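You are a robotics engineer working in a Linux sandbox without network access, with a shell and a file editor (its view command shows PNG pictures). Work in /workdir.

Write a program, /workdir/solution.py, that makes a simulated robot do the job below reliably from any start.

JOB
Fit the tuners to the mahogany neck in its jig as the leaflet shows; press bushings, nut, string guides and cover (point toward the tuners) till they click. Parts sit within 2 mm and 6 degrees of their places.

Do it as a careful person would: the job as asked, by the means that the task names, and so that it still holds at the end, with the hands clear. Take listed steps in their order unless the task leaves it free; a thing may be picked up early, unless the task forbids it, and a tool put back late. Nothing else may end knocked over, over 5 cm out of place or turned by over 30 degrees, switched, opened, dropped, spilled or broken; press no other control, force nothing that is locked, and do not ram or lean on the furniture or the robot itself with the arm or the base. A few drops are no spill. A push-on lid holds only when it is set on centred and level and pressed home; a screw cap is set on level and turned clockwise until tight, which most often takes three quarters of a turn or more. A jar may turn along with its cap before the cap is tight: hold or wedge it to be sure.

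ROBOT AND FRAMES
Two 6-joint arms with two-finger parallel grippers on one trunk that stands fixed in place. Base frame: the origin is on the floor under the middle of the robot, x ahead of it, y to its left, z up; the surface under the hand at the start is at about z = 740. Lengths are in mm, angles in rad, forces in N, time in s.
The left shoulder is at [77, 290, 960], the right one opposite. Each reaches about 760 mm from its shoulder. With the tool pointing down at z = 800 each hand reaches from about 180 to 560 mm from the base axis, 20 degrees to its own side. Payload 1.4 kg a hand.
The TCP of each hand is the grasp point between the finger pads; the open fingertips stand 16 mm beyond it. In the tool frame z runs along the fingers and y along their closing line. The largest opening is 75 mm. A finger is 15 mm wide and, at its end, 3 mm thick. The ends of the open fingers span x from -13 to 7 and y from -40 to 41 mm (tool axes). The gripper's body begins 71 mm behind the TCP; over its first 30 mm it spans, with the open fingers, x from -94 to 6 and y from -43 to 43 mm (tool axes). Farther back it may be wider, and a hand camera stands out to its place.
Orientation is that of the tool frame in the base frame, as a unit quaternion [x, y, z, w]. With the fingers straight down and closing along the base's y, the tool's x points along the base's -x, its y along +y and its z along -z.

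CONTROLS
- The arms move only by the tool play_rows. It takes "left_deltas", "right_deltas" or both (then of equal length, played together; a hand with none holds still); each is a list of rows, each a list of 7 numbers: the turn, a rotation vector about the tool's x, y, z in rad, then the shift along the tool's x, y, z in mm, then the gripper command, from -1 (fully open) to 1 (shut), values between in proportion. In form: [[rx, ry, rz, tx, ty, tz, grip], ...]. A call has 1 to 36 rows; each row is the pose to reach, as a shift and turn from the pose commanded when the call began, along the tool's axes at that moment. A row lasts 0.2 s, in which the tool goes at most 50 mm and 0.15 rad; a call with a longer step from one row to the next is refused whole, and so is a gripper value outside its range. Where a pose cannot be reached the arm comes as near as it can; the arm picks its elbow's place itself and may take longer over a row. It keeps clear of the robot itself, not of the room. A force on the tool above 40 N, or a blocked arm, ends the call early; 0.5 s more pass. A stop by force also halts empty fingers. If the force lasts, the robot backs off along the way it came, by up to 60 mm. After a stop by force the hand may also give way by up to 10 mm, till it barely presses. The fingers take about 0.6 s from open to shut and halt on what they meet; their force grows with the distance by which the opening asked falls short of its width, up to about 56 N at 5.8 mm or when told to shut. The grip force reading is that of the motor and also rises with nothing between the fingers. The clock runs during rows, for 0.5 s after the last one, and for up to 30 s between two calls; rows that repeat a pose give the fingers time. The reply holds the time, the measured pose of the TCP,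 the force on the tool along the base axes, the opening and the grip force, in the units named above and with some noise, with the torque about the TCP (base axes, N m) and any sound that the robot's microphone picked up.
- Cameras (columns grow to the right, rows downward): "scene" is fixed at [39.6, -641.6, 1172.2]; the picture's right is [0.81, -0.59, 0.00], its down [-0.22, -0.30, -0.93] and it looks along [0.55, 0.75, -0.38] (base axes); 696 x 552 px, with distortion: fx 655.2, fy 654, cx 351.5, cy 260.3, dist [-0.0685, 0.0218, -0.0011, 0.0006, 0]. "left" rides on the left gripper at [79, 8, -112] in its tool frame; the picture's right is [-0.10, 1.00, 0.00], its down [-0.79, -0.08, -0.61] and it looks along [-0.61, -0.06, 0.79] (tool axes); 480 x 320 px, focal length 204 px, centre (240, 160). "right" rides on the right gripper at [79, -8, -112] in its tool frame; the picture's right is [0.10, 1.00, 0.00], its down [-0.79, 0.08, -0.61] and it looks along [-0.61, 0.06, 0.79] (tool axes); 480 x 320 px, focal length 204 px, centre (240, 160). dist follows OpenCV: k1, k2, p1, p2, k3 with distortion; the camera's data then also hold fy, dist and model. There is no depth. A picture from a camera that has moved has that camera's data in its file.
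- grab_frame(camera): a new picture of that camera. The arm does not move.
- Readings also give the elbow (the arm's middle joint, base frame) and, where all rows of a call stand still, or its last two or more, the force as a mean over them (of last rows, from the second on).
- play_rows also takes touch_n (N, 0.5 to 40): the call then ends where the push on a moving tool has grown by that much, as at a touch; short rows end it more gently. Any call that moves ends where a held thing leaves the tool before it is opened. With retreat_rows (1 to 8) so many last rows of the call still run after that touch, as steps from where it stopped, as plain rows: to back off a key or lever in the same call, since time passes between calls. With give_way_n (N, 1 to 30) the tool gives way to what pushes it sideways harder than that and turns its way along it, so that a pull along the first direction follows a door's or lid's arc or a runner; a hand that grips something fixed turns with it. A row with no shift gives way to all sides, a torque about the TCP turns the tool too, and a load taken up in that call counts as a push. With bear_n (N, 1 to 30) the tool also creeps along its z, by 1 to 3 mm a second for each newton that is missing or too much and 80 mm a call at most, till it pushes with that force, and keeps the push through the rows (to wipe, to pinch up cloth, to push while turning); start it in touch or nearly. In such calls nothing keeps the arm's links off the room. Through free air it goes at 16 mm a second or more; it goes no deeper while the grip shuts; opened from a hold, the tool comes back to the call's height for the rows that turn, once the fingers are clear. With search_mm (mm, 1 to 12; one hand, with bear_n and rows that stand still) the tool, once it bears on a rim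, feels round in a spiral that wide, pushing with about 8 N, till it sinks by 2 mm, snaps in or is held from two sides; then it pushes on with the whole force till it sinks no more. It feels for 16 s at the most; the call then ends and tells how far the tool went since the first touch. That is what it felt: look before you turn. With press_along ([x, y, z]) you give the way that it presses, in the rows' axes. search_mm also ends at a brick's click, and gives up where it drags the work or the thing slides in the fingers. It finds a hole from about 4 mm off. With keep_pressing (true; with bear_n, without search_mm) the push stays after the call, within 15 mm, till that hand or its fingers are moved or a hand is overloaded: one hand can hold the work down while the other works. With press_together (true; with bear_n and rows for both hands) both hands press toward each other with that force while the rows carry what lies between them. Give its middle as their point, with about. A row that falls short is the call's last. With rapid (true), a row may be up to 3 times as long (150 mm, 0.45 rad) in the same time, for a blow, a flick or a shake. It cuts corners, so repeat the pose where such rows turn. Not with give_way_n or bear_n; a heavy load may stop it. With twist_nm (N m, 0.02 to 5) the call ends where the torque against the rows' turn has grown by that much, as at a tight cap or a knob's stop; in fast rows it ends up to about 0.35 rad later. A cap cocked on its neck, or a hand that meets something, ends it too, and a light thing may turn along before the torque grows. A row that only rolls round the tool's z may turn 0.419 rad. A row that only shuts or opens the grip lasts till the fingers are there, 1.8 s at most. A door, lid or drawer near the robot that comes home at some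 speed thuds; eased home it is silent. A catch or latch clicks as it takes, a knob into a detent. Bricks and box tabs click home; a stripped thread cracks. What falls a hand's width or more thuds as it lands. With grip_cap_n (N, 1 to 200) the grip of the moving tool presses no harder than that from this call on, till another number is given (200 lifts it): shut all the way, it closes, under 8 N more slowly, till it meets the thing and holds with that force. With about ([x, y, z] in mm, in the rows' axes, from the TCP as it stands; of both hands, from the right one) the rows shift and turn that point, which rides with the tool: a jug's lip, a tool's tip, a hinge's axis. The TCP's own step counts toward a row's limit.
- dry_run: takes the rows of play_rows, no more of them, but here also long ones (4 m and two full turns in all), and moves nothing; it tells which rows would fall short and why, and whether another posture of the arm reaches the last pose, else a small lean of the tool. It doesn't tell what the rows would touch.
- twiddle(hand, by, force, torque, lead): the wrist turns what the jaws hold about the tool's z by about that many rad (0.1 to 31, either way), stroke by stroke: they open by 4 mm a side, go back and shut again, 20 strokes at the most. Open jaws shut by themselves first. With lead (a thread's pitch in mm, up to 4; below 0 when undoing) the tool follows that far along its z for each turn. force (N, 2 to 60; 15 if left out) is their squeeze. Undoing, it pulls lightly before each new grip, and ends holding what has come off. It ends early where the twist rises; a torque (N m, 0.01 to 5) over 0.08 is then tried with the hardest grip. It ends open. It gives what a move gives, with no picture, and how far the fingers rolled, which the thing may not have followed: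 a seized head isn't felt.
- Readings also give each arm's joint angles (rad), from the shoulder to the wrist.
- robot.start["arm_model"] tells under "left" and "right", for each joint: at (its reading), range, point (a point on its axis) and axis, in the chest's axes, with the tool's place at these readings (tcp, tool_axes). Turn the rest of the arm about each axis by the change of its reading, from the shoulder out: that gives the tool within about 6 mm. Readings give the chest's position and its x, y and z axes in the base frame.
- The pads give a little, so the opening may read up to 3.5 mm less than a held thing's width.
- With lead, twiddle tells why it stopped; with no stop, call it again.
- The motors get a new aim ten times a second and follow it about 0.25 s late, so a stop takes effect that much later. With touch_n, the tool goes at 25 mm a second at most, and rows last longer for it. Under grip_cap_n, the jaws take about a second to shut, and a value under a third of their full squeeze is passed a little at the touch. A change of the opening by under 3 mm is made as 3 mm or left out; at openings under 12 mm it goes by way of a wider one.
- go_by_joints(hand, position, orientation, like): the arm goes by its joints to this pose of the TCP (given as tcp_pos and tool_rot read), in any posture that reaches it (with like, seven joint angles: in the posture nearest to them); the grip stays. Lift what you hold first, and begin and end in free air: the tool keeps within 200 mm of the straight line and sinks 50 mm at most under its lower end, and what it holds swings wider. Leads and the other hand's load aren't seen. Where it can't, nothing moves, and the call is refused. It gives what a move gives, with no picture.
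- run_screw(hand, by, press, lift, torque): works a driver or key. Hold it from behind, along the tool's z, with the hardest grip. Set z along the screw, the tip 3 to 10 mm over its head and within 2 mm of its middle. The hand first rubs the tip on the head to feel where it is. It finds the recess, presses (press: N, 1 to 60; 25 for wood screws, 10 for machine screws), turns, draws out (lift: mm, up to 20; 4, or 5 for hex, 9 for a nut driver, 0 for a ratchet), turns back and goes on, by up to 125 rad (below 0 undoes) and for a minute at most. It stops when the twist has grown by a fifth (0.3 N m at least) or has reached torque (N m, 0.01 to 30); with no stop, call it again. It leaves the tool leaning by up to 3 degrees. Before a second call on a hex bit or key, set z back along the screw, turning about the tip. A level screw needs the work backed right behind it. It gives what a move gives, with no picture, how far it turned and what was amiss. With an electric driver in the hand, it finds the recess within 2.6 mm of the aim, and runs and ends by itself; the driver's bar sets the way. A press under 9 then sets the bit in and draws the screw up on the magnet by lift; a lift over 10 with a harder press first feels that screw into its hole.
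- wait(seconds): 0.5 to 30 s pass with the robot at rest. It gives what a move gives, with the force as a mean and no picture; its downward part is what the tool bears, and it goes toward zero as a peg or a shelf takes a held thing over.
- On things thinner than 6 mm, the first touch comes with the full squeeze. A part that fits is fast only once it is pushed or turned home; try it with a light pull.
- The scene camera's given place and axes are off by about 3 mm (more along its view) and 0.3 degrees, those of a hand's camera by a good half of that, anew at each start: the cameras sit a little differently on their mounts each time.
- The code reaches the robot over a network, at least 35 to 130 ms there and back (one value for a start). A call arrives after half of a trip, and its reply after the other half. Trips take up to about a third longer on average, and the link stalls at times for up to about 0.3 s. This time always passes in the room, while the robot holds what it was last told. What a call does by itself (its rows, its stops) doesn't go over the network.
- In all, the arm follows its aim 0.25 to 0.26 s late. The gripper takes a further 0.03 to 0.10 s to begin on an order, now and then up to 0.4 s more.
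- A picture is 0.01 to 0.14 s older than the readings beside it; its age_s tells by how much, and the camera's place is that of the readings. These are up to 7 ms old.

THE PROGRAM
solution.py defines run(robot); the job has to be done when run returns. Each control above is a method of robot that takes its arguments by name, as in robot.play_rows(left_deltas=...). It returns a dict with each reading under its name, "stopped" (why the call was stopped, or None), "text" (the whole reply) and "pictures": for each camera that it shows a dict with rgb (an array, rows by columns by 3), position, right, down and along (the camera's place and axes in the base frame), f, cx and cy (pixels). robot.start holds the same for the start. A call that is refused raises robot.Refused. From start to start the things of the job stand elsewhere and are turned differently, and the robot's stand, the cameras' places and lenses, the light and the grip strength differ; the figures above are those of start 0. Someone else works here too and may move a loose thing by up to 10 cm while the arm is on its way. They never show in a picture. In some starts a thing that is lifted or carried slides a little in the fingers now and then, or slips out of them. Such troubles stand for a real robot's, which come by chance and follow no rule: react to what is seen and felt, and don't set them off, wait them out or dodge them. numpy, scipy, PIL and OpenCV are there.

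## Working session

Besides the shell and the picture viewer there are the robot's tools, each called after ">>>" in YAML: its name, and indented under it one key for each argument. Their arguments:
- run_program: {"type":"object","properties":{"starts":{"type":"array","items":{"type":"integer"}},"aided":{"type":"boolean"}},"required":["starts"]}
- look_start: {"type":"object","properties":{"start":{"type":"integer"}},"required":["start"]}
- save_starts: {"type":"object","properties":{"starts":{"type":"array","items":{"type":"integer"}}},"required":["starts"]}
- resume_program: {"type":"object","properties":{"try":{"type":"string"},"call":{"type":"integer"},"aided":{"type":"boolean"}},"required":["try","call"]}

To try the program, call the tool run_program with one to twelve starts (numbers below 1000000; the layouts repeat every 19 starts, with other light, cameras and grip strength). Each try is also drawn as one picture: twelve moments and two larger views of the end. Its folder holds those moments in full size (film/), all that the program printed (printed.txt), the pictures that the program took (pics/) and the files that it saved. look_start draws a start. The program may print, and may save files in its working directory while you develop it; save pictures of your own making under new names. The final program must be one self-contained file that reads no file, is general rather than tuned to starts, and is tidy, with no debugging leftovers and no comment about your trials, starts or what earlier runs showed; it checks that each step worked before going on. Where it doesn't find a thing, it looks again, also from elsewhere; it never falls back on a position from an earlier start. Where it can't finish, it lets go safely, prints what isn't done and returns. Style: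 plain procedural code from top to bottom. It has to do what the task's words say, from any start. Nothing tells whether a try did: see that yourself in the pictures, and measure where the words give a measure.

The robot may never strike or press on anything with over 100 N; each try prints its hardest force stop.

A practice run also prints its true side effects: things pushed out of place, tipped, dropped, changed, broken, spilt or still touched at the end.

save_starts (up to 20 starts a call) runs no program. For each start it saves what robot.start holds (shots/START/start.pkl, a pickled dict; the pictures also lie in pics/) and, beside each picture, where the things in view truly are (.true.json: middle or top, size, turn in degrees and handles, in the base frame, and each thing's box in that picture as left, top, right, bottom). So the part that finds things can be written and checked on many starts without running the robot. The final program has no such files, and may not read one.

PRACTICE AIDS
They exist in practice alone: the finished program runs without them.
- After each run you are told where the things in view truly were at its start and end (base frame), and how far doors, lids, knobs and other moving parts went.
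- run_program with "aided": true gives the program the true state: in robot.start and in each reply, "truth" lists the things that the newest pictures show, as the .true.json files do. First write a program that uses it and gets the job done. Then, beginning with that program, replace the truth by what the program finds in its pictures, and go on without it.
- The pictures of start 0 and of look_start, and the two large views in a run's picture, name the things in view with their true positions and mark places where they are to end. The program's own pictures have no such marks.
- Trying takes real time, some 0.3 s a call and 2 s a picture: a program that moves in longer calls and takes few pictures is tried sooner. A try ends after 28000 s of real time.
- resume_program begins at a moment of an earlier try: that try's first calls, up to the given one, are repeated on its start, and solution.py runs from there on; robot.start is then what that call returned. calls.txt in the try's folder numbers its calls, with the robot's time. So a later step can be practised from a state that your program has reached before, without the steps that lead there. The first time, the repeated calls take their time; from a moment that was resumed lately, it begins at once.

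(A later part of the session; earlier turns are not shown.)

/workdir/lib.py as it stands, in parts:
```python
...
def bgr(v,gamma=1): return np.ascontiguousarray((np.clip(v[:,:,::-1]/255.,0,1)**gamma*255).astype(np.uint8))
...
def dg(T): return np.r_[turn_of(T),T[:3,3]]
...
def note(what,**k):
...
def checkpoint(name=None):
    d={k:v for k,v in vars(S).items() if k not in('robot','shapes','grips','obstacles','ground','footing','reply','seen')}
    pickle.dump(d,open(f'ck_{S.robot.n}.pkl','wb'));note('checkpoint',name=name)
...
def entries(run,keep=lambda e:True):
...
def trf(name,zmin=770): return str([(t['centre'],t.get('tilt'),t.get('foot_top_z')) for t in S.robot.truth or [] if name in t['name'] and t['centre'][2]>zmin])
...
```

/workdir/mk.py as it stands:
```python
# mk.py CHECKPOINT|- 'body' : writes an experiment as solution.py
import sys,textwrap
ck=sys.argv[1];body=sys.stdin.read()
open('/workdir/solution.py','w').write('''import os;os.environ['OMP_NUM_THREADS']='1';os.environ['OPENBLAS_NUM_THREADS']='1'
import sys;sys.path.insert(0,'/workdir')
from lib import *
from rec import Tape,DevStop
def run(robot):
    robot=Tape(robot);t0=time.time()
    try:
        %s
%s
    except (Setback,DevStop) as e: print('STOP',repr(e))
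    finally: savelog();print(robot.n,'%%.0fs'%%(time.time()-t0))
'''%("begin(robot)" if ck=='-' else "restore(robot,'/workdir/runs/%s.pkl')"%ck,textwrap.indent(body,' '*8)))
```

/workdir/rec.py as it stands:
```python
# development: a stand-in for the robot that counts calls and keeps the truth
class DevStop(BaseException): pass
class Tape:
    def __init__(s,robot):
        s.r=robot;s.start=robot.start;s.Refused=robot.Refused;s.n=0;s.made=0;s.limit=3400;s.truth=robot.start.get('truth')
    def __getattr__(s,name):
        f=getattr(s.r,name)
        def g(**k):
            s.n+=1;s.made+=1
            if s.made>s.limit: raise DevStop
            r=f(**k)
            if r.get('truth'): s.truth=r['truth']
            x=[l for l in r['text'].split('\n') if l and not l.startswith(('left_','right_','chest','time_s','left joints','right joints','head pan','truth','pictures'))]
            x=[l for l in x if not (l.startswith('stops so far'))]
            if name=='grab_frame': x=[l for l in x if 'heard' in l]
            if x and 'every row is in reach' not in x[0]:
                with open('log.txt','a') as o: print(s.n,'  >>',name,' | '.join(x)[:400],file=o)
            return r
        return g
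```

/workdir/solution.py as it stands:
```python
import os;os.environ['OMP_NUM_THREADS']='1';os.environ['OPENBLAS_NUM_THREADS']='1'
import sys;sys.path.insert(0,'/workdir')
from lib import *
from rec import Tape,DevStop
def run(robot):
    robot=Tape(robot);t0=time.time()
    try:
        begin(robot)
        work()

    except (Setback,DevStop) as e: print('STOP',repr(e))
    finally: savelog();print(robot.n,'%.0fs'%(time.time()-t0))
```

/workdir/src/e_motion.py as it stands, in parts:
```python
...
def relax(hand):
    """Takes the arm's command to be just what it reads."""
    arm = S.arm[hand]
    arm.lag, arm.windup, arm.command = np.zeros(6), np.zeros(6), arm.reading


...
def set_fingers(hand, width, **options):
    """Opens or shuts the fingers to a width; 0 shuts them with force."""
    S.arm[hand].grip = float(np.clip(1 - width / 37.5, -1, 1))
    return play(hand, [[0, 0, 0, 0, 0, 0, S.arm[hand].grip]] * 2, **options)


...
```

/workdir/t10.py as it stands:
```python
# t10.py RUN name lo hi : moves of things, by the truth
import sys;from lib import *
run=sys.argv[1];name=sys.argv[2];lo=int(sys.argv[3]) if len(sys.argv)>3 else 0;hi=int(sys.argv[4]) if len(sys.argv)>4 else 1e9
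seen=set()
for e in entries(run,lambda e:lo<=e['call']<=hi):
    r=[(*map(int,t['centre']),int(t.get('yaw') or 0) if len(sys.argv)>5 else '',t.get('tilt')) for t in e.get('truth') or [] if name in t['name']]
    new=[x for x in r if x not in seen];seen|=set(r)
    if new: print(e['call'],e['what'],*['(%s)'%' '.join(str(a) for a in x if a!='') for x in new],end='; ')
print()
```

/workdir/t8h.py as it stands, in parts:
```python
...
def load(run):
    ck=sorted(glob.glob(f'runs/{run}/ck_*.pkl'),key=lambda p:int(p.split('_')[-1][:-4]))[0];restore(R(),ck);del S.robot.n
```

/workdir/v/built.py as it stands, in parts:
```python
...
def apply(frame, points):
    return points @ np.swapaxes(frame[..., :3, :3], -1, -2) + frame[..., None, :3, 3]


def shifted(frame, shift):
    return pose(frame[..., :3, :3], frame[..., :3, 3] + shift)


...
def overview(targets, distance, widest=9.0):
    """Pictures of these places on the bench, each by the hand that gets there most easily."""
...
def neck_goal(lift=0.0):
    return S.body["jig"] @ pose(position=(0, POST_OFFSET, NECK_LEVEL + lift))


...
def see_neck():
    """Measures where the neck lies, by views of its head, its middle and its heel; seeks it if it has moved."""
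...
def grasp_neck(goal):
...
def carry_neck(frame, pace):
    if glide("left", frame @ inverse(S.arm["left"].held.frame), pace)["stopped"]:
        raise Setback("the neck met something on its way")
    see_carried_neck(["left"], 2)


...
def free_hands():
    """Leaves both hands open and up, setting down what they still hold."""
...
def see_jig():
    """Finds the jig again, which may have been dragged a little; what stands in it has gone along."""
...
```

View /workdir/runs/092_start209/film.png

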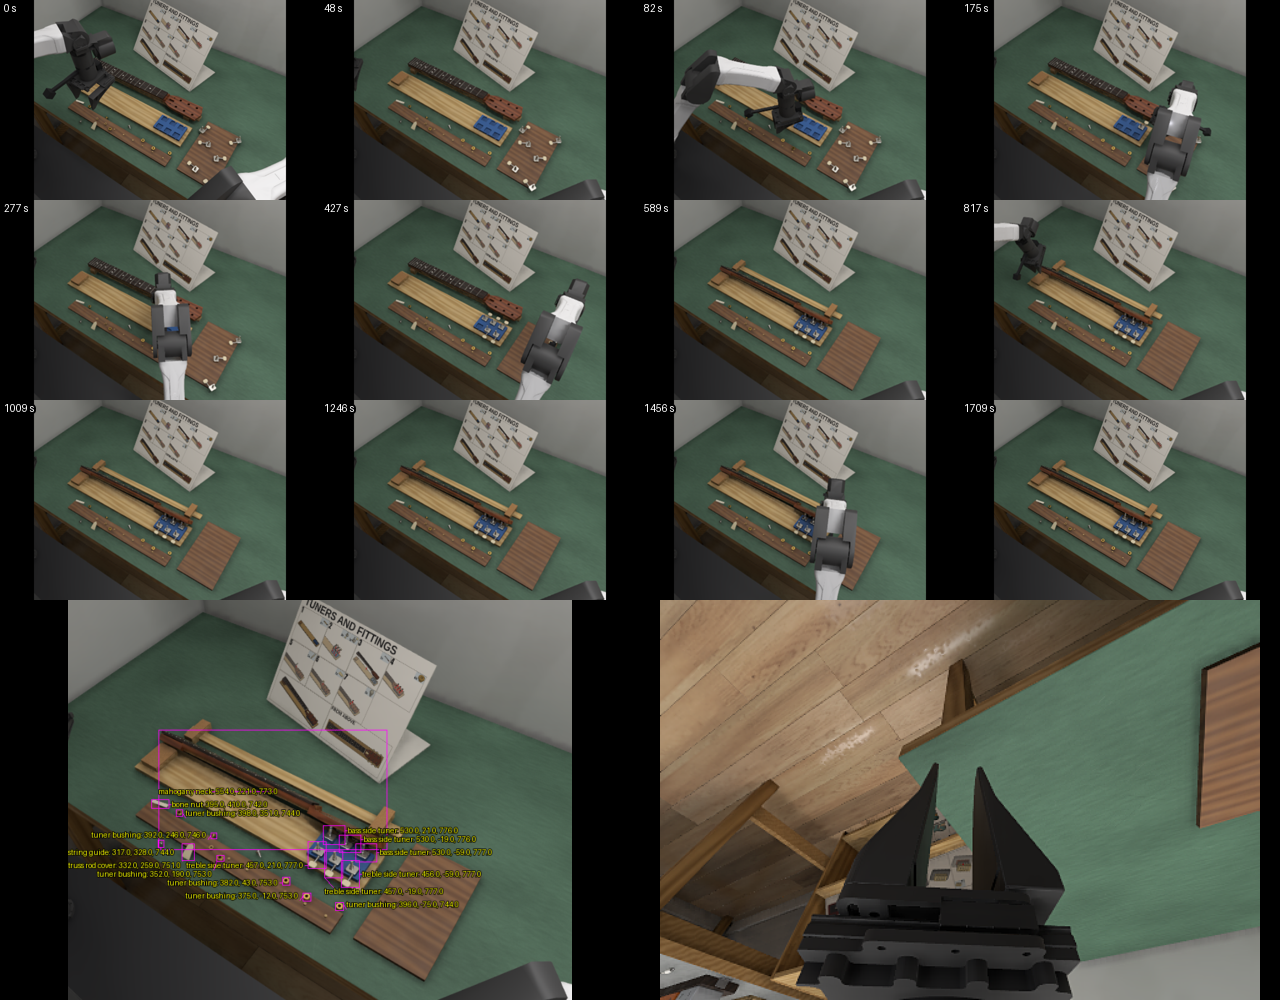

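```bash
cd /workdir && awk '$1>=425 && $1<=620' runs/092_start209/log.txt | cut -c1-220; python t10.py 092_start209 mahogany 425 700 1
```

```text
425 seated part=<far tuner [ 21.5 -37.9 759.6] t0 c0.69 e0.53> off=[-0.4 -0.1  0.1  0.3  0.2 -0.1]
425 seated part=<near tuner [-21.1 -38.6 759.5] t1 c0.90 e0.47> off=[-0.9 -0.6  0.  -0.3 -0.5 -0.2]
425 seated part=<far tuner [ 21.7   2.  759.6] t0 c0.76 e0.53> off=[-0.4  0.  -1.1  0.5  0.2 -0.1]
425 seated part=<near tuner [-20.4   2.2 759.6] t1 c0.89 e0.50> off=[-0.2 -0.4  0.4  0.3  0.4 -0.1]
425 seated part=<far tuner [ 21.2  42.4 759.7] t0 c0.71 e0.52> off=[-0.3 -0.3 -1.2 -0.1  0.5 -0. ]
425 seated part=<near tuner [-20.5  42.4 759.7] t1 c0.82 e0.54> off=[ 0.3 -0.6  0.8  0.2  0.5  0. ]
425 checkpoint name=the tuners
446 neck views=m185/107,m180/123,m258/213,m225/180 off=[115.6 -10.9  -6. ],[112.6 -11.   -5.8],[109.2 -11.   -5.6] neck=[  0.   -0.1   0.7 115.5  -8.8 764.3] truth_=[([605.0, 210.0, 777.0], 0, [764.0, 791.0])]
446 neckgrip choice=[90.  5. 18.  0.] cost=1.25
451 settle miss=[  3.4   0.2 -11. ] across=1.50 q3=1.18 swing=-0.08
452 nudge ask=-4,29,-7,-27,-9,-2 got=-4,26,-7,-34,-12,-7 surplus=[ 0.1  0.1 -0.  -0.8 -0.5 -1.9]
452 settle miss=[-1.2 -0.6 -1.9] across=1.50 q3=1.18 swing=0.23
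452 settle miss=[-1.2 -0.6 -1.9] across=1.50 q3=1.18 swing=0.23
452 shut miss=[ 0.2 -0.4 -0.2  1.2  0.6  1.9]
454 carried views=m119/62 off=[116.1 -11.   -4.4],[112.8 -11.1  -4.4],[109.2 -11.1  -4.3] roll=0.59
456 carried views=m119/61 off=[116.3 -13.   -3.5],[113.4 -13.   -3.6],[110.2 -13.   -3.7] roll=0.45
458 carried views=m122/56 off=[108.3 -12.9  18.3],[107.1 -12.9  18.7],[105.7 -12.9  19.1] roll=1.93
460 carried views=m139/56 off=[ 96.5 -11.6  48. ],[ 97.  -11.6  48.2],[ 97.7 -11.6  48.3] roll=-0.07
461   >> play_rows stopped in row 10 (left hand): the held thing left the tool; the commanded pose is now the measured one
461 lost width=0.00 at=[ 23.5 254.1 853.5]
461 setback trouble=the neck isn't in the fingers as it should be
472 jig moved=[ 0.   0.   0.   0.3 -0.4  0. ]
492 neck views=m67/1,m67/1,m11/8,m9/3 off=[ 96.2 -10.   48.9],[ 96.6 -10.   48.8],[ 97.1 -10.   48.6] neck=[ -0.   -0.3  -0.1  96.2  -8.2 819.2] truth_=[([554.0, 221.0, 773.0], 50, [728.0, 817.0])]
518 findneck views=m145/7,m64/2,m2/2,m106/3,m46/3,m6/3,m56/0,m194/0 neck=[ -1.9  -2.3  -6.9  72.5 100.6 748. ] truth_=[([554.0, 221.0, 773.0], 50, [728.0, 817.0])]
539 neck views=m107/3,m66/5,m3/3,m2/2 off=[ 75.   99.  -20.7],[104.3  97.1 -29.9],[137.6  95.  -40.3] neck=[ -2.1  -0.9  -6.6  74.9 100.1 749.6] truth_=[([554.0, 221.0, 773.0], 50, [728.0, 817.0])]
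539 setback trouble=the neck isn't to be found
551 jig moved=[0.  0.  0.  0.4 0.9 0. ]
571 neck views=m66/0,m67/2,m3/3,m10/4 off=[ 95.7 -10.9  48.3],[ 96.5 -10.9  48.5],[ 97.4 -10.9  48.7] neck=[  0.    0.   -0.2  96.2  -8.7 818.6] truth_=[([554.0, 221.0, 773.0], 50, [728.0, 817.0])]
597 findneck views=m141/6,m63/4,m7/5,m110/3,m44/1,m3/1,m54/0,m200/0 neck=[ -1.5   0.   -6.4  71.3  99.9 749.5] truth_=[([554.0, 221.0, 773.0], 50, [728.0, 817.0])]
617 neck views=m107/5,m67/5,m8/8,m1/1 off=[ 73.2  97.6 -19. ],[100.9  96.  -26.8],[132.4  94.1 -35.7] neck=[ -1.7   1.1  -6.3  73.6  99.4 751.3] truth_=[([554.0, 221.0, 773.0], 50, [728.0, 817.0])]
617 setback trouble=the neck isn't to be found
425 seated (605 210 777 -89 0); 454 carried (605 210 778 -89 0); 456 carried (606 210 778 -89 0); 458 carried (600 210 800 -90 2); 460 carried (588 211 829 -90 0); 461 lost (554 221 773 -89 50); 
```

```bash
cd /workdir && grep "findneck\| neck views" runs/092_start209/log.txt | cut -c1-130 | sed -n 4,22p; cat t8h.py | head -30; cat show.py; python show.py 092_start209 findneck 500 520
```

```text
539 neck views=m107/3,m66/5,m3/3,m2/2 off=[ 75.   99.  -20.7],[104.3  97.1 -29.9],[137.6  95.  -40.3] neck=[ -2.1  -0.9  -6.6  74.
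571 neck views=m66/0,m67/2,m3/3,m10/4 off=[ 95.7 -10.9  48.3],[ 96.5 -10.9  48.5],[ 97.4 -10.9  48.7] neck=[  0.    0.   -0.2  96.
597 findneck views=m141/6,m63/4,m7/5,m110/3,m44/1,m3/1,m54/0,m200/0 neck=[ -1.5   0.   -6.4  71.3  99.9 749.5] truth_=[([554.0, 22
617 neck views=m107/5,m67/5,m8/8,m1/1 off=[ 73.2  97.6 -19. ],[100.9  96.  -26.8],[132.4  94.1 -35.7] neck=[ -1.7   1.1  -6.3  73.
650 neck views=m61/0,m73/5,m8/8,m13/6 off=[ 95.9 -10.7  47.8],[ 96.7 -10.7  48.2],[ 97.6 -10.7  48.6] neck=[  0.1   0.2  -0.2  96.
677 findneck views=m135/5,m37/3,m12/8,m109/3,m46/1,m5/3,m44/0,m197/0 neck=[ -0.8  -4.2  -5.5  78.1  93.8 743.4] truth_=[([554.0, 2
697 neck views=m84/0,m51/6,m7/7,m3/3 off=[ 77.4  92.9 -25.9],[102.6  91.6 -28.8],[131.2  90.1 -32.1] neck=[ -0.8  -3.9  -5.7  77.3
729 neck views=m53/0,m68/3,m13/4,m4/2 off=[ 96.  -11.4  48.4],[ 96.8 -11.4  48.7],[ 97.8 -11.4  49.1] neck=[  0.1   0.4  -0.2  96.
757 findneck views=m135/2,m62/1,m7/7,m111/4,m48/1,m4/1,m59/1,m203/0 neck=[ -0.9  -2.9  -5.8  76.7  95.  744.4] truth_=[([554.0, 22
777 neck views=m82/1,m63/5,m10/10,m2/2 off=[ 76.9  93.8 -25.7],[102.4  92.5 -29.3],[131.4  91.  -33.3] neck=[ -0.9  -2.4  -5.7  77
808 neck views=m68/0,m66/3,m14/6,m17/10 off=[ 95.6 -11.1  49.1],[ 96.7 -11.1  49.4],[ 97.8 -11.1  49.7] neck=[  0.1   1.   -0.3  9
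835 findneck views=m136/2,m69/1,m6/3,m113/4,m52/3,m5/3,m56/1,m202/0 neck=[  0.1  22.9   1.1  31.2 -83.5 738.5] truth_=[([554.0, 22
855 neck views=m140/2,m216/10,m111/2,m59/5 off=[ 29.  -86.1 -32.8],[ 25.2 -86.1 -31.4],[ 21.  -86.2 -29.8] neck=[  0.2  23.1   0.8
886 neck views=m72/0,m68/2,m16/6,m16/9 off=[ 95.8 -10.9  48.6],[ 96.6 -10.9  49. ],[ 97.5 -10.9  49.5] neck=[  0.1   0.9  -0.2  95
914 findneck views=m137/2,m68/2,m10/8,m111/5,m49/3,m5/3,m21/0,m191/0 neck=[  -3.   -46.9   -1.3   80.8 -108.5  784.2] truth_=[([55
934 neck views=m92/3,m79/0,m64/8,m7/5 off=[  80.5 -110.8   14. ],[  90.4 -111.2    3.8],[ 101.6 -111.7   -7.8] neck=[  -3.1  -46.8
967 neck views=m74/0,m72/4,m12/5,m14/6 off=[ 95.7 -11.9  48.3],[ 96.6 -11.9  48.8],[ 97.7 -11.9  49.4] neck=[  0.1   1.2  -0.3  95
995 findneck views=m141/4,m64/3,m7/7,m107/4,m54/3,m5/3,m36/0,m194/0 neck=[ -1.1  -2.1  -6.1  72.7  99.7 748.2] truth_=[([554.0, 22
1015 neck views=m107/4,m62/6,m8/8,m0/0 off=[ 75.   96.1 -20.9],[101.1  94.7 -26.2],[130.9  93.1 -32.3] neck=[ -1.3  -1.2  -5.9  75
from lib import *
class R: start=None
def load(run):
    ck=sorted(glob.glob(f'runs/{run}/ck_*.pkl'),key=lambda p:int(p.split('_')[-1][:-4]))[0];restore(R(),ck);del S.robot.n
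from lib import *
import os
sel=sys.argv[2].split(',');lo,hi=(int(a) for a in sys.argv[3:5]) if len(sys.argv)>4 else (0,1e9);ims=[]
full=os.environ.get('FULL');sz=int(os.environ.get('SZ',220))
for e in entries(sys.argv[1],lambda e:(e['what'] in sel or str(e['call']) in sel or sel==['all']) and lo<=e['call']<=hi):
    for v in e.get('views',[e['view']] if 'view' in e else []):
        P=e.get('found') or ([e['part']] if e.get('part') is not None else [])
        if full or not P: im=bgr(v.rgb,.8)
        else: im=overlay(v,[] if os.environ.get('RAW') else P,mid(P[0]),S.shapes[P[0].kind].radius*(.75 if 'tuner' in P[0].kind else 1)+int(os.environ.get('PAD',8)),sz)
        ims.append(text(im,'%d %s'%(e['call'],e['what'])))
mont(ims,3 if max(i.shape[1] for i in ims)>400 else min(len(ims),1400//sz),'v/a.png')
```

View /workdir/v/a.png

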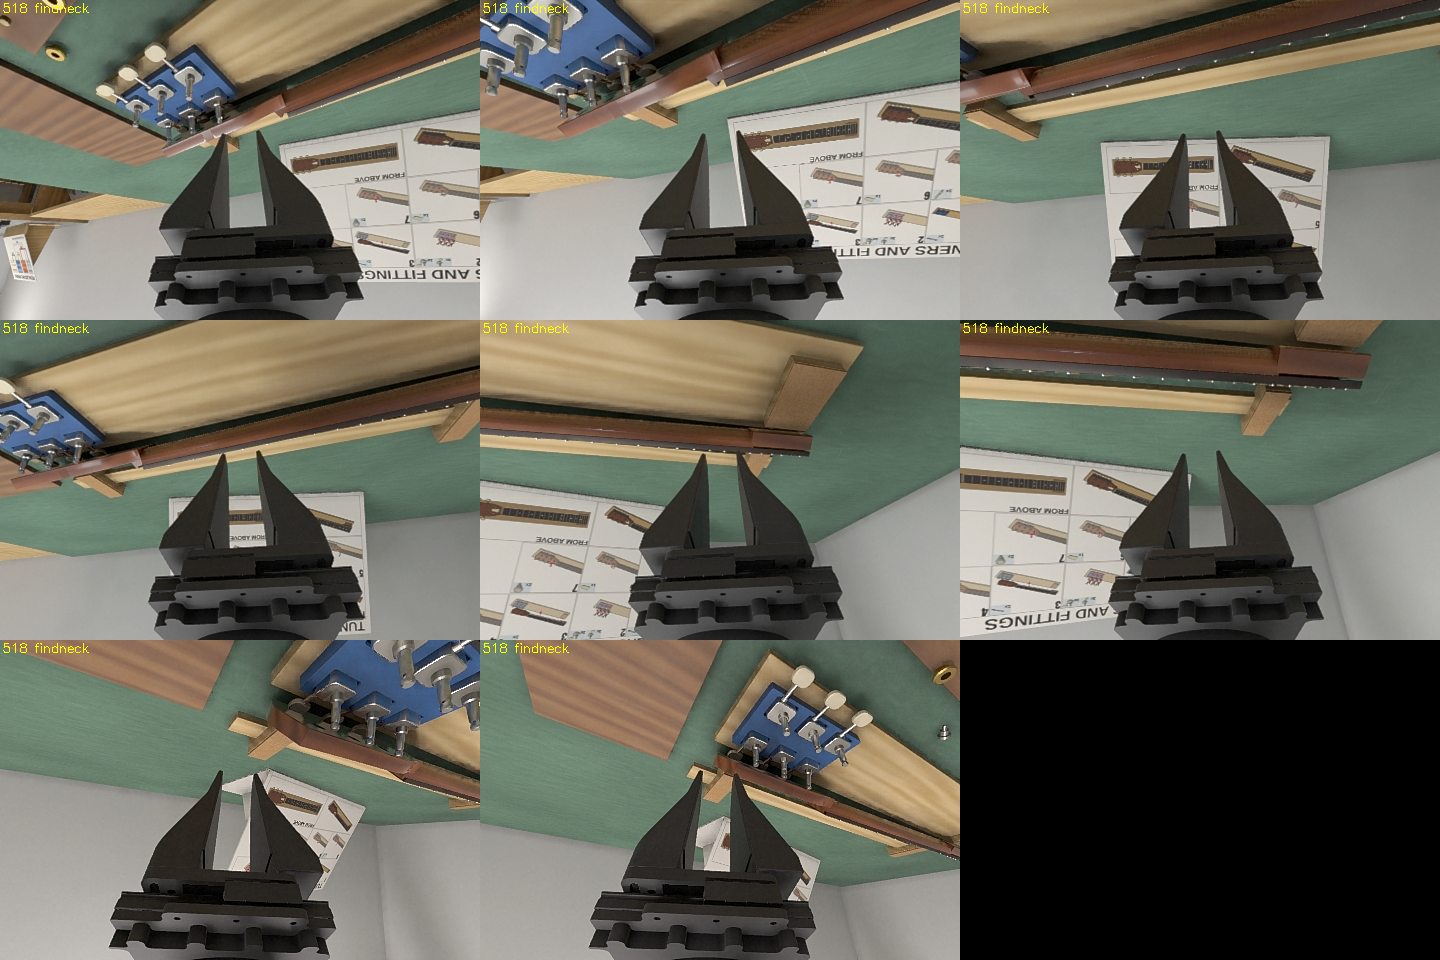

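```bash
cd /workdir
cat > n1.py <<'E'
from t8h import *
run='092_start209';load(run)
E=list(entries(run,lambda e:e['what']=='findneck' and e['call']<600))
e=E[0];print([t for t in e['truth'] if 'mahog' in t['name']]);print(e.keys())
v=e['views'][0];print(vars(v).keys())
ims=[cv2.resize(bgr(e['views'][k].rgb,.6)[:200],None,fx=2,fy=2,interpolation=cv2.INTER_CUBIC) for k in (1,2,4,5)]
cv2.imwrite('v/a.png',np.vstack([np.hstack(ims[:2]),np.hstack(ims[2:])]))
E
python n1.py; cat lib.py | head -70; cat src/j_neck.py | grep -n "note("
```

```text
[{'name': 'mahogany neck', 'centre': [554.0, 221.0, 773.0], 'size': [618.0, 78.0, 27.0], 'yaw': -89.0, 'tilt': 50, 'foot_top_z': [728.0, 817.0]}]
dict_keys(['what', 'call', 'views', 'neck', 'truth_', 'truth', 'body'])
dict_keys(['hand', 'rgb', 'tone', 'mat', 'mask', 'camera', 'matches', 'neck_matches', 'maps', 'slopes'])
# development: loads the source parts into this namespace
import glob,pickle,sys,time
for f in sorted(glob.glob('/workdir/src/*.py')): exec(compile(open(f).read(),f,'exec'))
from mont import mont
from util import start,truth
np.set_printoptions(precision=2,suppress=True,linewidth=180)
def bgr(v,gamma=1): return np.ascontiguousarray((np.clip(v[:,:,::-1]/255.,0,1)**gamma*255).astype(np.uint8))
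def replay(path,each=None):
    D=pickle.load(open(path,'rb'));cur={}
    begin(Record(start=D['start'],grab_frame=lambda camera:{'pictures':{camera:cur['p']}}));expect_bench();V=[];first=True
    for h in HANDS[::-1]:
        cur['p']=D['start']['pictures'][h];v=snap(h);n=nest_in(v)
        try: fit_fingers(h,[(v,S.arm[h].width)])
        except Setback as e: print(e)
        if n is None: print('no nest',h);continue
        if first: S.origin=S.origin+n;v=snap(h);first=False
        anchor(v);V.append(v);v.tag='start';v.k=-1
    if each: each()
    for k,e in enumerate(D['log']):
        if e['cam']=='scene': continue
        take_readings(e['read']);cur['p']=e['pic'];v=look(e['cam']);v.tag=e['tag'];v.k=k;v.truth=e['truth'];V.append(v)
    return V
def draw(v,pts,col=(0,0,255),im=None,sc=1):
    if im is None: im=cv2.resize(bgr(v.rgb),None,fx=sc,fy=sc,interpolation=cv2.INTER_CUBIC)
    uv,z=project(v.camera,pts)
    for u,w in (uv[z>20]+.5)*sc-.5:
        if abs(u)+abs(w)<1e4: cv2.circle(im,(int(round(u)),int(round(w))),0 if sc<3 else 1,col,-1)
    return im
def markpts():
    F=np.array([S.body[n] for n in BODY_STATE])[S.marks[:,16].astype(int)]
    return np.einsum('nij,nj->ni',F[:,:3,:3],S.marks[:,:3])+F[:,:3,3]
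def ortho(V,x0,x1,y0,y1,z,sc,F=np.eye(4),pw=6):
    # picture right = +y, down = +x (so that it is seen from above, unmirrored)
    gy,gx=np.meshgrid(np.arange(y0,y1,1/sc),np.arange(x0,x1,1/sc));P=apply(F,np.stack([gx,gy,gx*0+z],-1).reshape(-1,3)).reshape(gx.shape+(3,));A=0;W=1e-30
    for v in V:
        if v.matches<60: continue
        uv,d=project(v.camera,P);ok=(d>20)&(uv[...,0]>0)&(uv[...,0]<479)&(uv[...,1]>0)&(uv[...,1]<319)
        uv=uv.astype('f4');ok&=cv2.remap(v.mask,uv,None,0)==0
        w=ok*((v.camera[2,3]-P[...,2])/np.maximum(d,20)**3*1e4)**pw
        A=A+cv2.remap(v.rgb,uv,None,cv2.INTER_CUBIC)*w[...,None];W=W+w
    return A/W[...,None]
def grid(im,x0,y0,sc,step=10):
    for k in range(int(np.ceil(y0/step)),int((y0+im.shape[1]/sc)/step)+1):
        u=int(round((k*step-y0)*sc));cv2.line(im,(u,0),(u,8),(0,255,255));cv2.putText(im,str(k*step),(u-10,20),0,.4,(0,255,255))
        for j in range(int(np.ceil(x0/step)),int((x0+im.shape[0]/sc)/step)+1):
            w=int(round((j*step-x0)*sc));cv2.drawMarker(im,(u,w),(0,255,255),0,3)
            cv2.putText(im,str(j*step),(2,w+4),0,.4,(0,255,255))
    return im
def slim(v): return Record(**{**vars(v),'rgb':v.rgb.astype(np.uint8),'tone':None,'mat':S.arm[v.hand].mat if not hasattr(v,'mat') else v.mat})
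def fat(v):
    rgb=v.rgb.astype('f4');l=np.log(rgb+2)
    return Record(**{**vars(v),'rgb':rgb,'tone':np.dstack([l[...,0]-l[...,1],l[...,2]-l[...,1],l[...,1]])-v.mat})
def extra(r): return [l for l in r['text'].split('\n') if not l.startswith(('left_','right_','chest','time_s','left joints','right joints','head pan','truth'))]
def overlay(v,parts,c,half,out=200):
    uv,d=project(v.camera,np.array(c,float));r=half*204/d;k=out/(2*r);A=np.array([[k,0,out/2-.5-k*uv[0]],[0,k,out/2-.5-k*uv[1]]])
    im=cv2.warpAffine(bgr(v.rgb,.8),A,(out,out),flags=cv2.INTER_CUBIC)
    for p in parts:
        P=visible_edges(S.shapes[p.kind],p.frame[None],v,110)[0][0]
        for u,w in project(v.camera,P)[0]*k+A[:,2]:
            if 0<=u<out-1 and 0<=w<out-1: im[int(w+.5),int(u+.5)]=(255,0,255)
    return im
def mid(p):
    C=np.vstack([b.corners for b in S.shapes[p.kind].solids]);return apply(p.frame,((C.min(0)+C.max(0))/2)[None])[0]
def dg(T): return np.r_[turn_of(T),T[:3,3]]
def tilt(p): return np.degrees(np.arccos(np.clip(p.frame[2,2],-1,1)))
def text(im,t): cv2.putText(im,t,(2,12),0,.42,(0,255,255));return im
LOG=[]
def note(what,**k):
    if not hasattr(S.robot,'n'): return
    def sl(v):
24:    note("neckgrip", choice=choices[costs.argmin()] / [DEG, DEG, DEG, 1], cost=costs.min())
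66:            note("findneck", views=views, neck=dg(S.body["neck"]), truth_=trf("mahog", 0))
70:        note("neck", views=views, off=list(neck_offsets(neck_goal())), neck=dg(S.body["neck"]), truth_=trf("mahog", 0))
92:    note("carried", views=views, off=list(neck_offsets(neck_goal())), roll=dg(S.body["neck"])[1] / DEG)
112:    note("shut", miss=twist_between(tool, tool_pose("left")))
```

View /workdir/v/a.png

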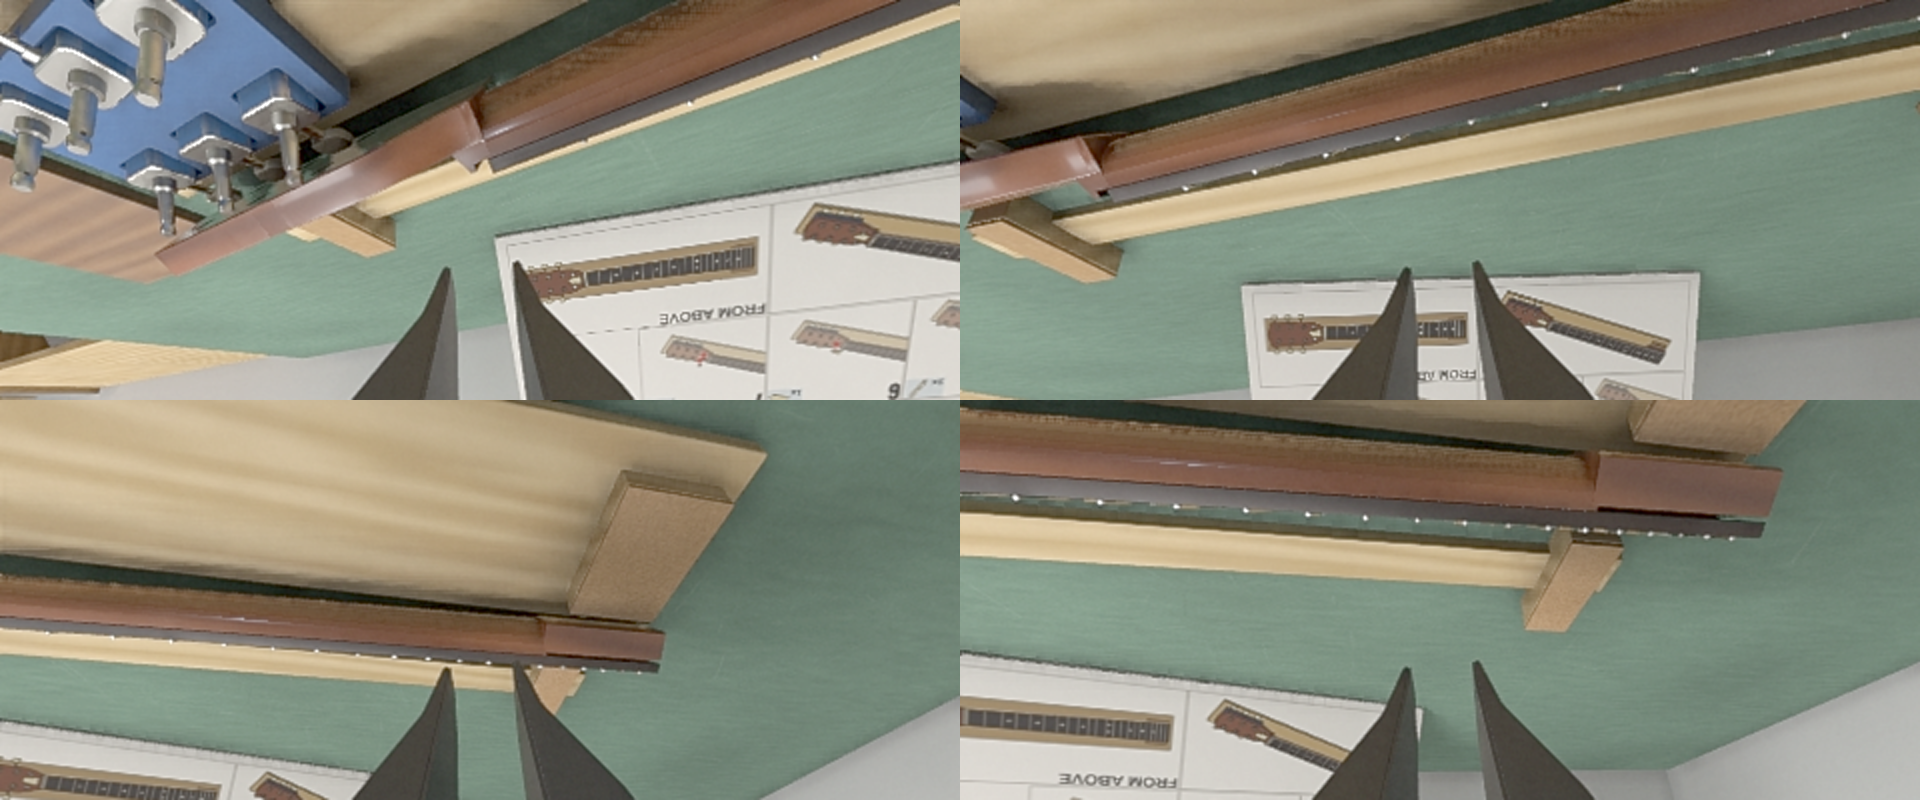

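```bash
cd /workdir && echo "20 33 44 54 72 84" > queue.txt && python mk.py 092_start209/ck_425 <<'E'
q=open('/workdir/queue.txt').read().split();x=float(q[0]);open('/workdir/queue.txt','w').write(' '.join(q[1:]))
see_neck();grasp_neck(neck_goal())
middle, goal = (apply(each, NECK_BALANCE * Y[None])[0] for each in (S.body["neck"], neck_goal()))
carry_neck(shifted(S.body["neck"], max(POST_TOP + 4 - middle[2], 8) * Z), 6)
carry_neck(shifted(neck_goal(), np.r_[0.85 * (middle - goal)[:2], POST_TOP + 20 - goal[2]]), 8)
carry_neck(shifted(neck_goal(), np.r_[x,-x/10,POST_TOP + 19 - goal[2]]), 10)
S.arm['left'].held=None;set_fingers('left',66);S.arm['left'].load=0;relax('left')
checkpoint('dropped')
S.setbacks=1;free_hands();see_jig()
X0, Y0 = apply(S.body['neck'], NECK_BALANCE * Y[None])[0, :2]
views = overview(np.array([(np.clip(X0 + i, -110, 130), np.clip(Y0 + j, -250, 480)) for i, j in NECK_SEARCH]), 250)
note('findneck',views=views,neck=dg(S.body['neck']),truth_=trf('mahog',0))
print(x,trf('mahog',0))
E
```

```text
(no output)
```

>>> resume_program:
  try: "runs/092_start209"
  call: 425
  aided: true

```text
start 209: the program ran to its end; ended at 536 s after 35 calls; force stops 0; side effects: none; picture: runs/093_start209/film.png
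truly, at the start (base frame, mm): mahogany neck middle [605.0, 210.0, 777.0], turned -89.0 degrees; bass side tuner middle [390.0, -178.0, 767.0], turned -9.0 degrees; bass side tuner middle [501.0, -172.0, 767.0], turned 24.0 degrees; bass side tuner middle [565.0, -140.0, 767.0], turned -104.0 degrees; treble side tuner middle [362.0, -264.0, 767.0], turned -27.0 degrees; treble side tuner middle [474.0, -252.0, 767.0], turned -153.0 degrees; treble side tuner middle [578.0, -270.0, 767.0], turned 39.0 degrees; tuner bushing middle [352.0, 190.0, 753.0], turned 86.0 degrees; tuner bushing middle [398.0, 351.0, 744.0], turned 168.0 degrees; tuner bushing middle [396.0, -75.0, 744.0], turned -90.0 degrees; tuner bushing middle [382.0, 43.0, 753.0], turned 158.0 degrees; tuner bushing middle [392.0, 246.0, 746.0], turned 94.0 degrees; tuner bushing middle [375.0, -12.0, 753.0], turned -56.0 degrees; bone nut middle [395.0, 410.0, 742.0], turned 178.0 degrees; truss rod cover middle [332.0, 259.0, 751.0], turned 0.0 degrees; string guide middle [317.0, 328.0, 744.0], turned 25.0 degrees
truly, at the end (base frame, mm): mahogany neck middle [551.0, 222.0, 772.0], turned -90.0 degrees; bass side tuner middle [542.0, 22.0, 776.0], turned -89.0 degrees; bass side tuner middle [542.0, -18.0, 776.0], turned -89.0 degrees; bass side tuner middle [541.0, -58.0, 776.0], turned -89.0 degrees; treble side tuner middle [457.0, -19.0, 777.0], turned 90.0 degrees; treble side tuner middle [456.0, -59.0, 777.0], turned 90.0 degrees; treble side tuner middle [457.0, 21.0, 777.0], turned 90.0 degrees; tuner bushing middle [352.0, 190.0, 753.0], turned 86.0 degrees; tuner bushing middle [398.0, 351.0, 744.0], turned 168.0 degrees; tuner bushing middle [396.0, -75.0, 744.0], turned -90.0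 degrees; tuner bushing middle [382.0, 43.0, 753.0], turned 158.0 degrees; tuner bushing middle [392.0, 246.0, 746.0], turned 94.0 degrees; tuner bushing middle [375.0, -12.0, 753.0], turned -56.0 degrees; bone nut middle [395.0, 410.0, 742.0], turned 178.0 degrees; truss rod cover middle [332.0, 259.0, 751.0], turned 0.0 degrees; string guide middle [317.0, 328.0, 744.0], turned 25.0 degrees
STOP Setback("the neck isn't in the fingers as it should be")
460 24s
```

>>> resume_program:
  try: "runs/092_start209"
  call: 425
  aided: true

```text
start 209: the program ran to its end; ended at 577 s after 76 calls; force stops 0; side effects: none; picture: runs/094_start209/film.png
truly, at the start (base frame, mm): mahogany neck middle [605.0, 210.0, 777.0], turned -89.0 degrees; bass side tuner middle [390.0, -178.0, 767.0], turned -9.0 degrees; bass side tuner middle [501.0, -172.0, 767.0], turned 24.0 degrees; bass side tuner middle [565.0, -140.0, 767.0], turned -104.0 degrees; treble side tuner middle [362.0, -264.0, 767.0], turned -27.0 degrees; treble side tuner middle [474.0, -252.0, 767.0], turned -153.0 degrees; treble side tuner middle [578.0, -270.0, 767.0], turned 39.0 degrees; tuner bushing middle [352.0, 190.0, 753.0], turned 86.0 degrees; tuner bushing middle [398.0, 351.0, 744.0], turned 168.0 degrees; tuner bushing middle [396.0, -75.0, 744.0], turned -90.0 degrees; tuner bushing middle [382.0, 43.0, 753.0], turned 158.0 degrees; tuner bushing middle [392.0, 246.0, 746.0], turned 94.0 degrees; tuner bushing middle [375.0, -12.0, 753.0], turned -56.0 degrees; bone nut middle [395.0, 410.0, 742.0], turned 178.0 degrees; truss rod cover middle [332.0, 259.0, 751.0], turned 0.0 degrees; string guide middle [317.0, 328.0, 744.0], turned 25.0 degrees
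truly, at the end (base frame, mm): mahogany neck middle [557.0, 220.0, 767.0], turned -90.0 degrees; bass side tuner middle [531.0, 21.0, 775.0], turned -90.0 degrees; bass side tuner middle [531.0, -19.0, 775.0], turned -90.0 degrees; bass side tuner middle [531.0, -59.0, 775.0], turned -90.0 degrees; treble side tuner middle [457.0, -19.0, 777.0], turned 90.0 degrees; treble side tuner middle [456.0, -59.0, 777.0], turned 90.0 degrees; treble side tuner middle [457.0, 21.0, 777.0], turned 90.0 degrees; tuner bushing middle [352.0, 190.0, 753.0], turned 86.0 degrees; tuner bushing middle [398.0, 351.0, 744.0], turned 168.0 degrees; tuner bushing middle [396.0, -75.0, 744.0], turned -90.0 degrees; tuner bushing middle [382.0, 43.0, 753.0], turned 158.0 degrees; tuner bushing middle [392.0, 246.0, 746.0], turned 94.0 degrees; tuner bushing middle [375.0, -12.0, 753.0], turned -56.0 degrees; bone nut middle [395.0, 410.0, 742.0], turned 178.0 degrees; truss rod cover middle [332.0, 259.0, 751.0], turned 0.0 degrees; string guide middle [317.0, 328.0, 744.0], turned 25.0 degrees
33.0 [([557.0, 220.0, 767.0], 28, [733.0, 801.0])]
501 41s
```

>>> resume_program:
  try: "runs/092_start209"
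  call: 425
  aided: true

```text
start 209: the program ran to its end; ended at 574 s after 74 calls; force stops 0; side effects: none; picture: runs/095_start209/film.png
truly, at the start (base frame, mm): mahogany neck middle [605.0, 210.0, 777.0], turned -89.0 degrees; bass side tuner middle [390.0, -178.0, 767.0], turned -9.0 degrees; bass side tuner middle [501.0, -172.0, 767.0], turned 24.0 degrees; bass side tuner middle [565.0, -140.0, 767.0], turned -104.0 degrees; treble side tuner middle [362.0, -264.0, 767.0], turned -27.0 degrees; treble side tuner middle [474.0, -252.0, 767.0], turned -153.0 degrees; treble side tuner middle [578.0, -270.0, 767.0], turned 39.0 degrees; tuner bushing middle [352.0, 190.0, 753.0], turned 86.0 degrees; tuner bushing middle [398.0, 351.0, 744.0], turned 168.0 degrees; tuner bushing middle [396.0, -75.0, 744.0], turned -90.0 degrees; tuner bushing middle [382.0, 43.0, 753.0], turned 158.0 degrees; tuner bushing middle [392.0, 246.0, 746.0], turned 94.0 degrees; tuner bushing middle [375.0, -12.0, 753.0], turned -56.0 degrees; bone nut middle [395.0, 410.0, 742.0], turned 178.0 degrees; truss rod cover middle [332.0, 259.0, 751.0], turned 0.0 degrees; string guide middle [317.0, 328.0, 744.0], turned 25.0 degrees
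truly, at the end (base frame, mm): mahogany neck middle [545.0, 220.0, 781.0], turned -92.0 degrees; bass side tuner middle [530.0, 21.0, 777.0], turned -90.0 degrees; bass side tuner middle [528.0, -19.0, 777.0], turned -90.0 degrees; bass side tuner middle [527.0, -59.0, 778.0], turned -90.0 degrees; treble side tuner middle [457.0, -19.0, 777.0], turned 90.0 degrees; treble side tuner middle [456.0, -59.0, 777.0], turned 90.0 degrees; treble side tuner middle [457.0, 21.0, 777.0], turned 90.0 degrees; tuner bushing middle [352.0, 190.0, 753.0], turned 86.0 degrees; tuner bushing middle [398.0, 351.0, 744.0], turned 168.0 degrees; tuner bushing middle [396.0, -75.0, 744.0], turned -90.0 degrees; tuner bushing middle [382.0, 43.0, 753.0], turned 158.0 degrees; tuner bushing middle [392.0, 246.0, 746.0], turned 94.0 degrees; tuner bushing middle [375.0, -12.0, 753.0], turned -56.0 degrees; bone nut middle [395.0, 410.0, 742.0], turned 178.0 degrees; truss rod cover middle [332.0, 259.0, 751.0], turned 0.0 degrees; string guide middle [317.0, 328.0, 744.0], turned 25.0 degrees
44.0 [([545.0, 220.0, 781.0], 5, [763.0, 800.0])]
499 37s
```

>>> resume_program:
  try: "runs/092_start209"
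  call: 425
  aided: true

```text
start 209: the program ran to its end; ended at 533 s after 31 calls; force stops 0; side effects: none; picture: runs/096_start209/film.png
truly, at the start (base frame, mm): mahogany neck middle [605.0, 210.0, 777.0], turned -89.0 degrees; bass side tuner middle [390.0, -178.0, 767.0], turned -9.0 degrees; bass side tuner middle [501.0, -172.0, 767.0], turned 24.0 degrees; bass side tuner middle [565.0, -140.0, 767.0], turned -104.0 degrees; treble side tuner middle [362.0, -264.0, 767.0], turned -27.0 degrees; treble side tuner middle [474.0, -252.0, 767.0], turned -153.0 degrees; treble side tuner middle [578.0, -270.0, 767.0], turned 39.0 degrees; tuner bushing middle [352.0, 190.0, 753.0], turned 86.0 degrees; tuner bushing middle [398.0, 351.0, 744.0], turned 168.0 degrees; tuner bushing middle [396.0, -75.0, 744.0], turned -90.0 degrees; tuner bushing middle [382.0, 43.0, 753.0], turned 158.0 degrees; tuner bushing middle [392.0, 246.0, 746.0], turned 94.0 degrees; tuner bushing middle [375.0, -12.0, 753.0], turned -56.0 degrees; bone nut middle [395.0, 410.0, 742.0], turned 178.0 degrees; truss rod cover middle [332.0, 259.0, 751.0], turned 0.0 degrees; string guide middle [317.0, 328.0, 744.0], turned 25.0 degrees
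truly, at the end (base frame, mm): mahogany neck middle [622.0, 211.0, 777.0], turned -92.0 degrees; bass side tuner middle [528.0, 21.0, 777.0], turned -90.0 degrees; bass side tuner middle [528.0, -19.0, 777.0], turned -90.0 degrees; bass side tuner middle [528.0, -59.0, 777.0], turned -89.0 degrees; treble side tuner middle [457.0, -19.0, 777.0], turned 90.0 degrees; treble side tuner middle [456.0, -59.0, 777.0], turned 90.0 degrees; treble side tuner middle [457.0, 21.0, 777.0], turned 90.0 degrees; tuner bushing middle [352.0, 190.0, 753.0], turned 86.0 degrees; tuner bushing middle [398.0, 351.0, 744.0], turned 168.0 degrees; tuner bushing middle [396.0, -75.0, 744.0], turned -90.0 degrees; tuner bushing middle [382.0, 43.0, 753.0], turned 158.0 degrees; tuner bushing middle [392.0, 246.0, 746.0], turned 94.0 degrees; tuner bushing middle [375.0, -12.0, 753.0], turned -56.0 degrees; bone nut middle [395.0, 410.0, 742.0], turned 178.0 degrees; truss rod cover middle [332.0, 259.0, 751.0], turned 0.0 degrees; string guide middle [317.0, 328.0, 744.0], turned 25.0 degrees
STOP Setback("the neck isn't in the fingers as it should be")
456 22s
```

>>> resume_program:
  try: "runs/092_start209"
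  call: 425
  aided: true

```text
start 209: the program ran to its end; ended at 578 s after 77 calls; force stops 0; side effects: none; picture: runs/097_start209/film.png
truly, at the start (base frame, mm): mahogany neck middle [605.0, 210.0, 777.0], turned -89.0 degrees; bass side tuner middle [390.0, -178.0, 767.0], turned -9.0 degrees; bass side tuner middle [501.0, -172.0, 767.0], turned 24.0 degrees; bass side tuner middle [565.0, -140.0, 767.0], turned -104.0 degrees; treble side tuner middle [362.0, -264.0, 767.0], turned -27.0 degrees; treble side tuner middle [474.0, -252.0, 767.0], turned -153.0 degrees; treble side tuner middle [578.0, -270.0, 767.0], turned 39.0 degrees; tuner bushing middle [352.0, 190.0, 753.0], turned 86.0 degrees; tuner bushing middle [398.0, 351.0, 744.0], turned 168.0 degrees; tuner bushing middle [396.0, -75.0, 744.0], turned -90.0 degrees; tuner bushing middle [382.0, 43.0, 753.0], turned 158.0 degrees; tuner bushing middle [392.0, 246.0, 746.0], turned 94.0 degrees; tuner bushing middle [375.0, -12.0, 753.0], turned -56.0 degrees; bone nut middle [395.0, 410.0, 742.0], turned 178.0 degrees; truss rod cover middle [332.0, 259.0, 751.0], turned 0.0 degrees; string guide middle [317.0, 328.0, 744.0], turned 25.0 degrees
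truly, at the end (base frame, mm): mahogany neck middle [566.0, 216.0, 777.0], turned -87.0 degrees; bass side tuner middle [531.0, 21.0, 776.0], turned -90.0 degrees; bass side tuner middle [531.0, -19.0, 776.0], turned -90.0 degrees; bass side tuner middle [531.0, -59.0, 776.0], turned -90.0 degrees; treble side tuner middle [457.0, -19.0, 777.0], turned 90.0 degrees; treble side tuner middle [456.0, -59.0, 777.0], turned 90.0 degrees; treble side tuner middle [457.0, 21.0, 777.0], turned 90.0 degrees; tuner bushing middle [352.0, 190.0, 753.0], turned 86.0 degrees; tuner bushing middle [398.0, 351.0, 744.0], turned 168.0 degrees; tuner bushing middle [396.0, -75.0, 744.0], turned -90.0 degrees; tuner bushing middle [382.0, 43.0, 753.0], turned 158.0 degrees; tuner bushing middle [392.0, 246.0, 746.0], turned 94.0 degrees; tuner bushing middle [375.0, -12.0, 753.0], turned -56.0 degrees; bone nut middle [395.0, 410.0, 742.0], turned 178.0 degrees; truss rod cover middle [332.0, 259.0, 751.0], turned 0.0 degrees; string guide middle [317.0, 328.0, 744.0], turned 25.0 degrees
72.0 [([566.0, 216.0, 777.0], 2, [762.0, 793.0])]
502 44s
```

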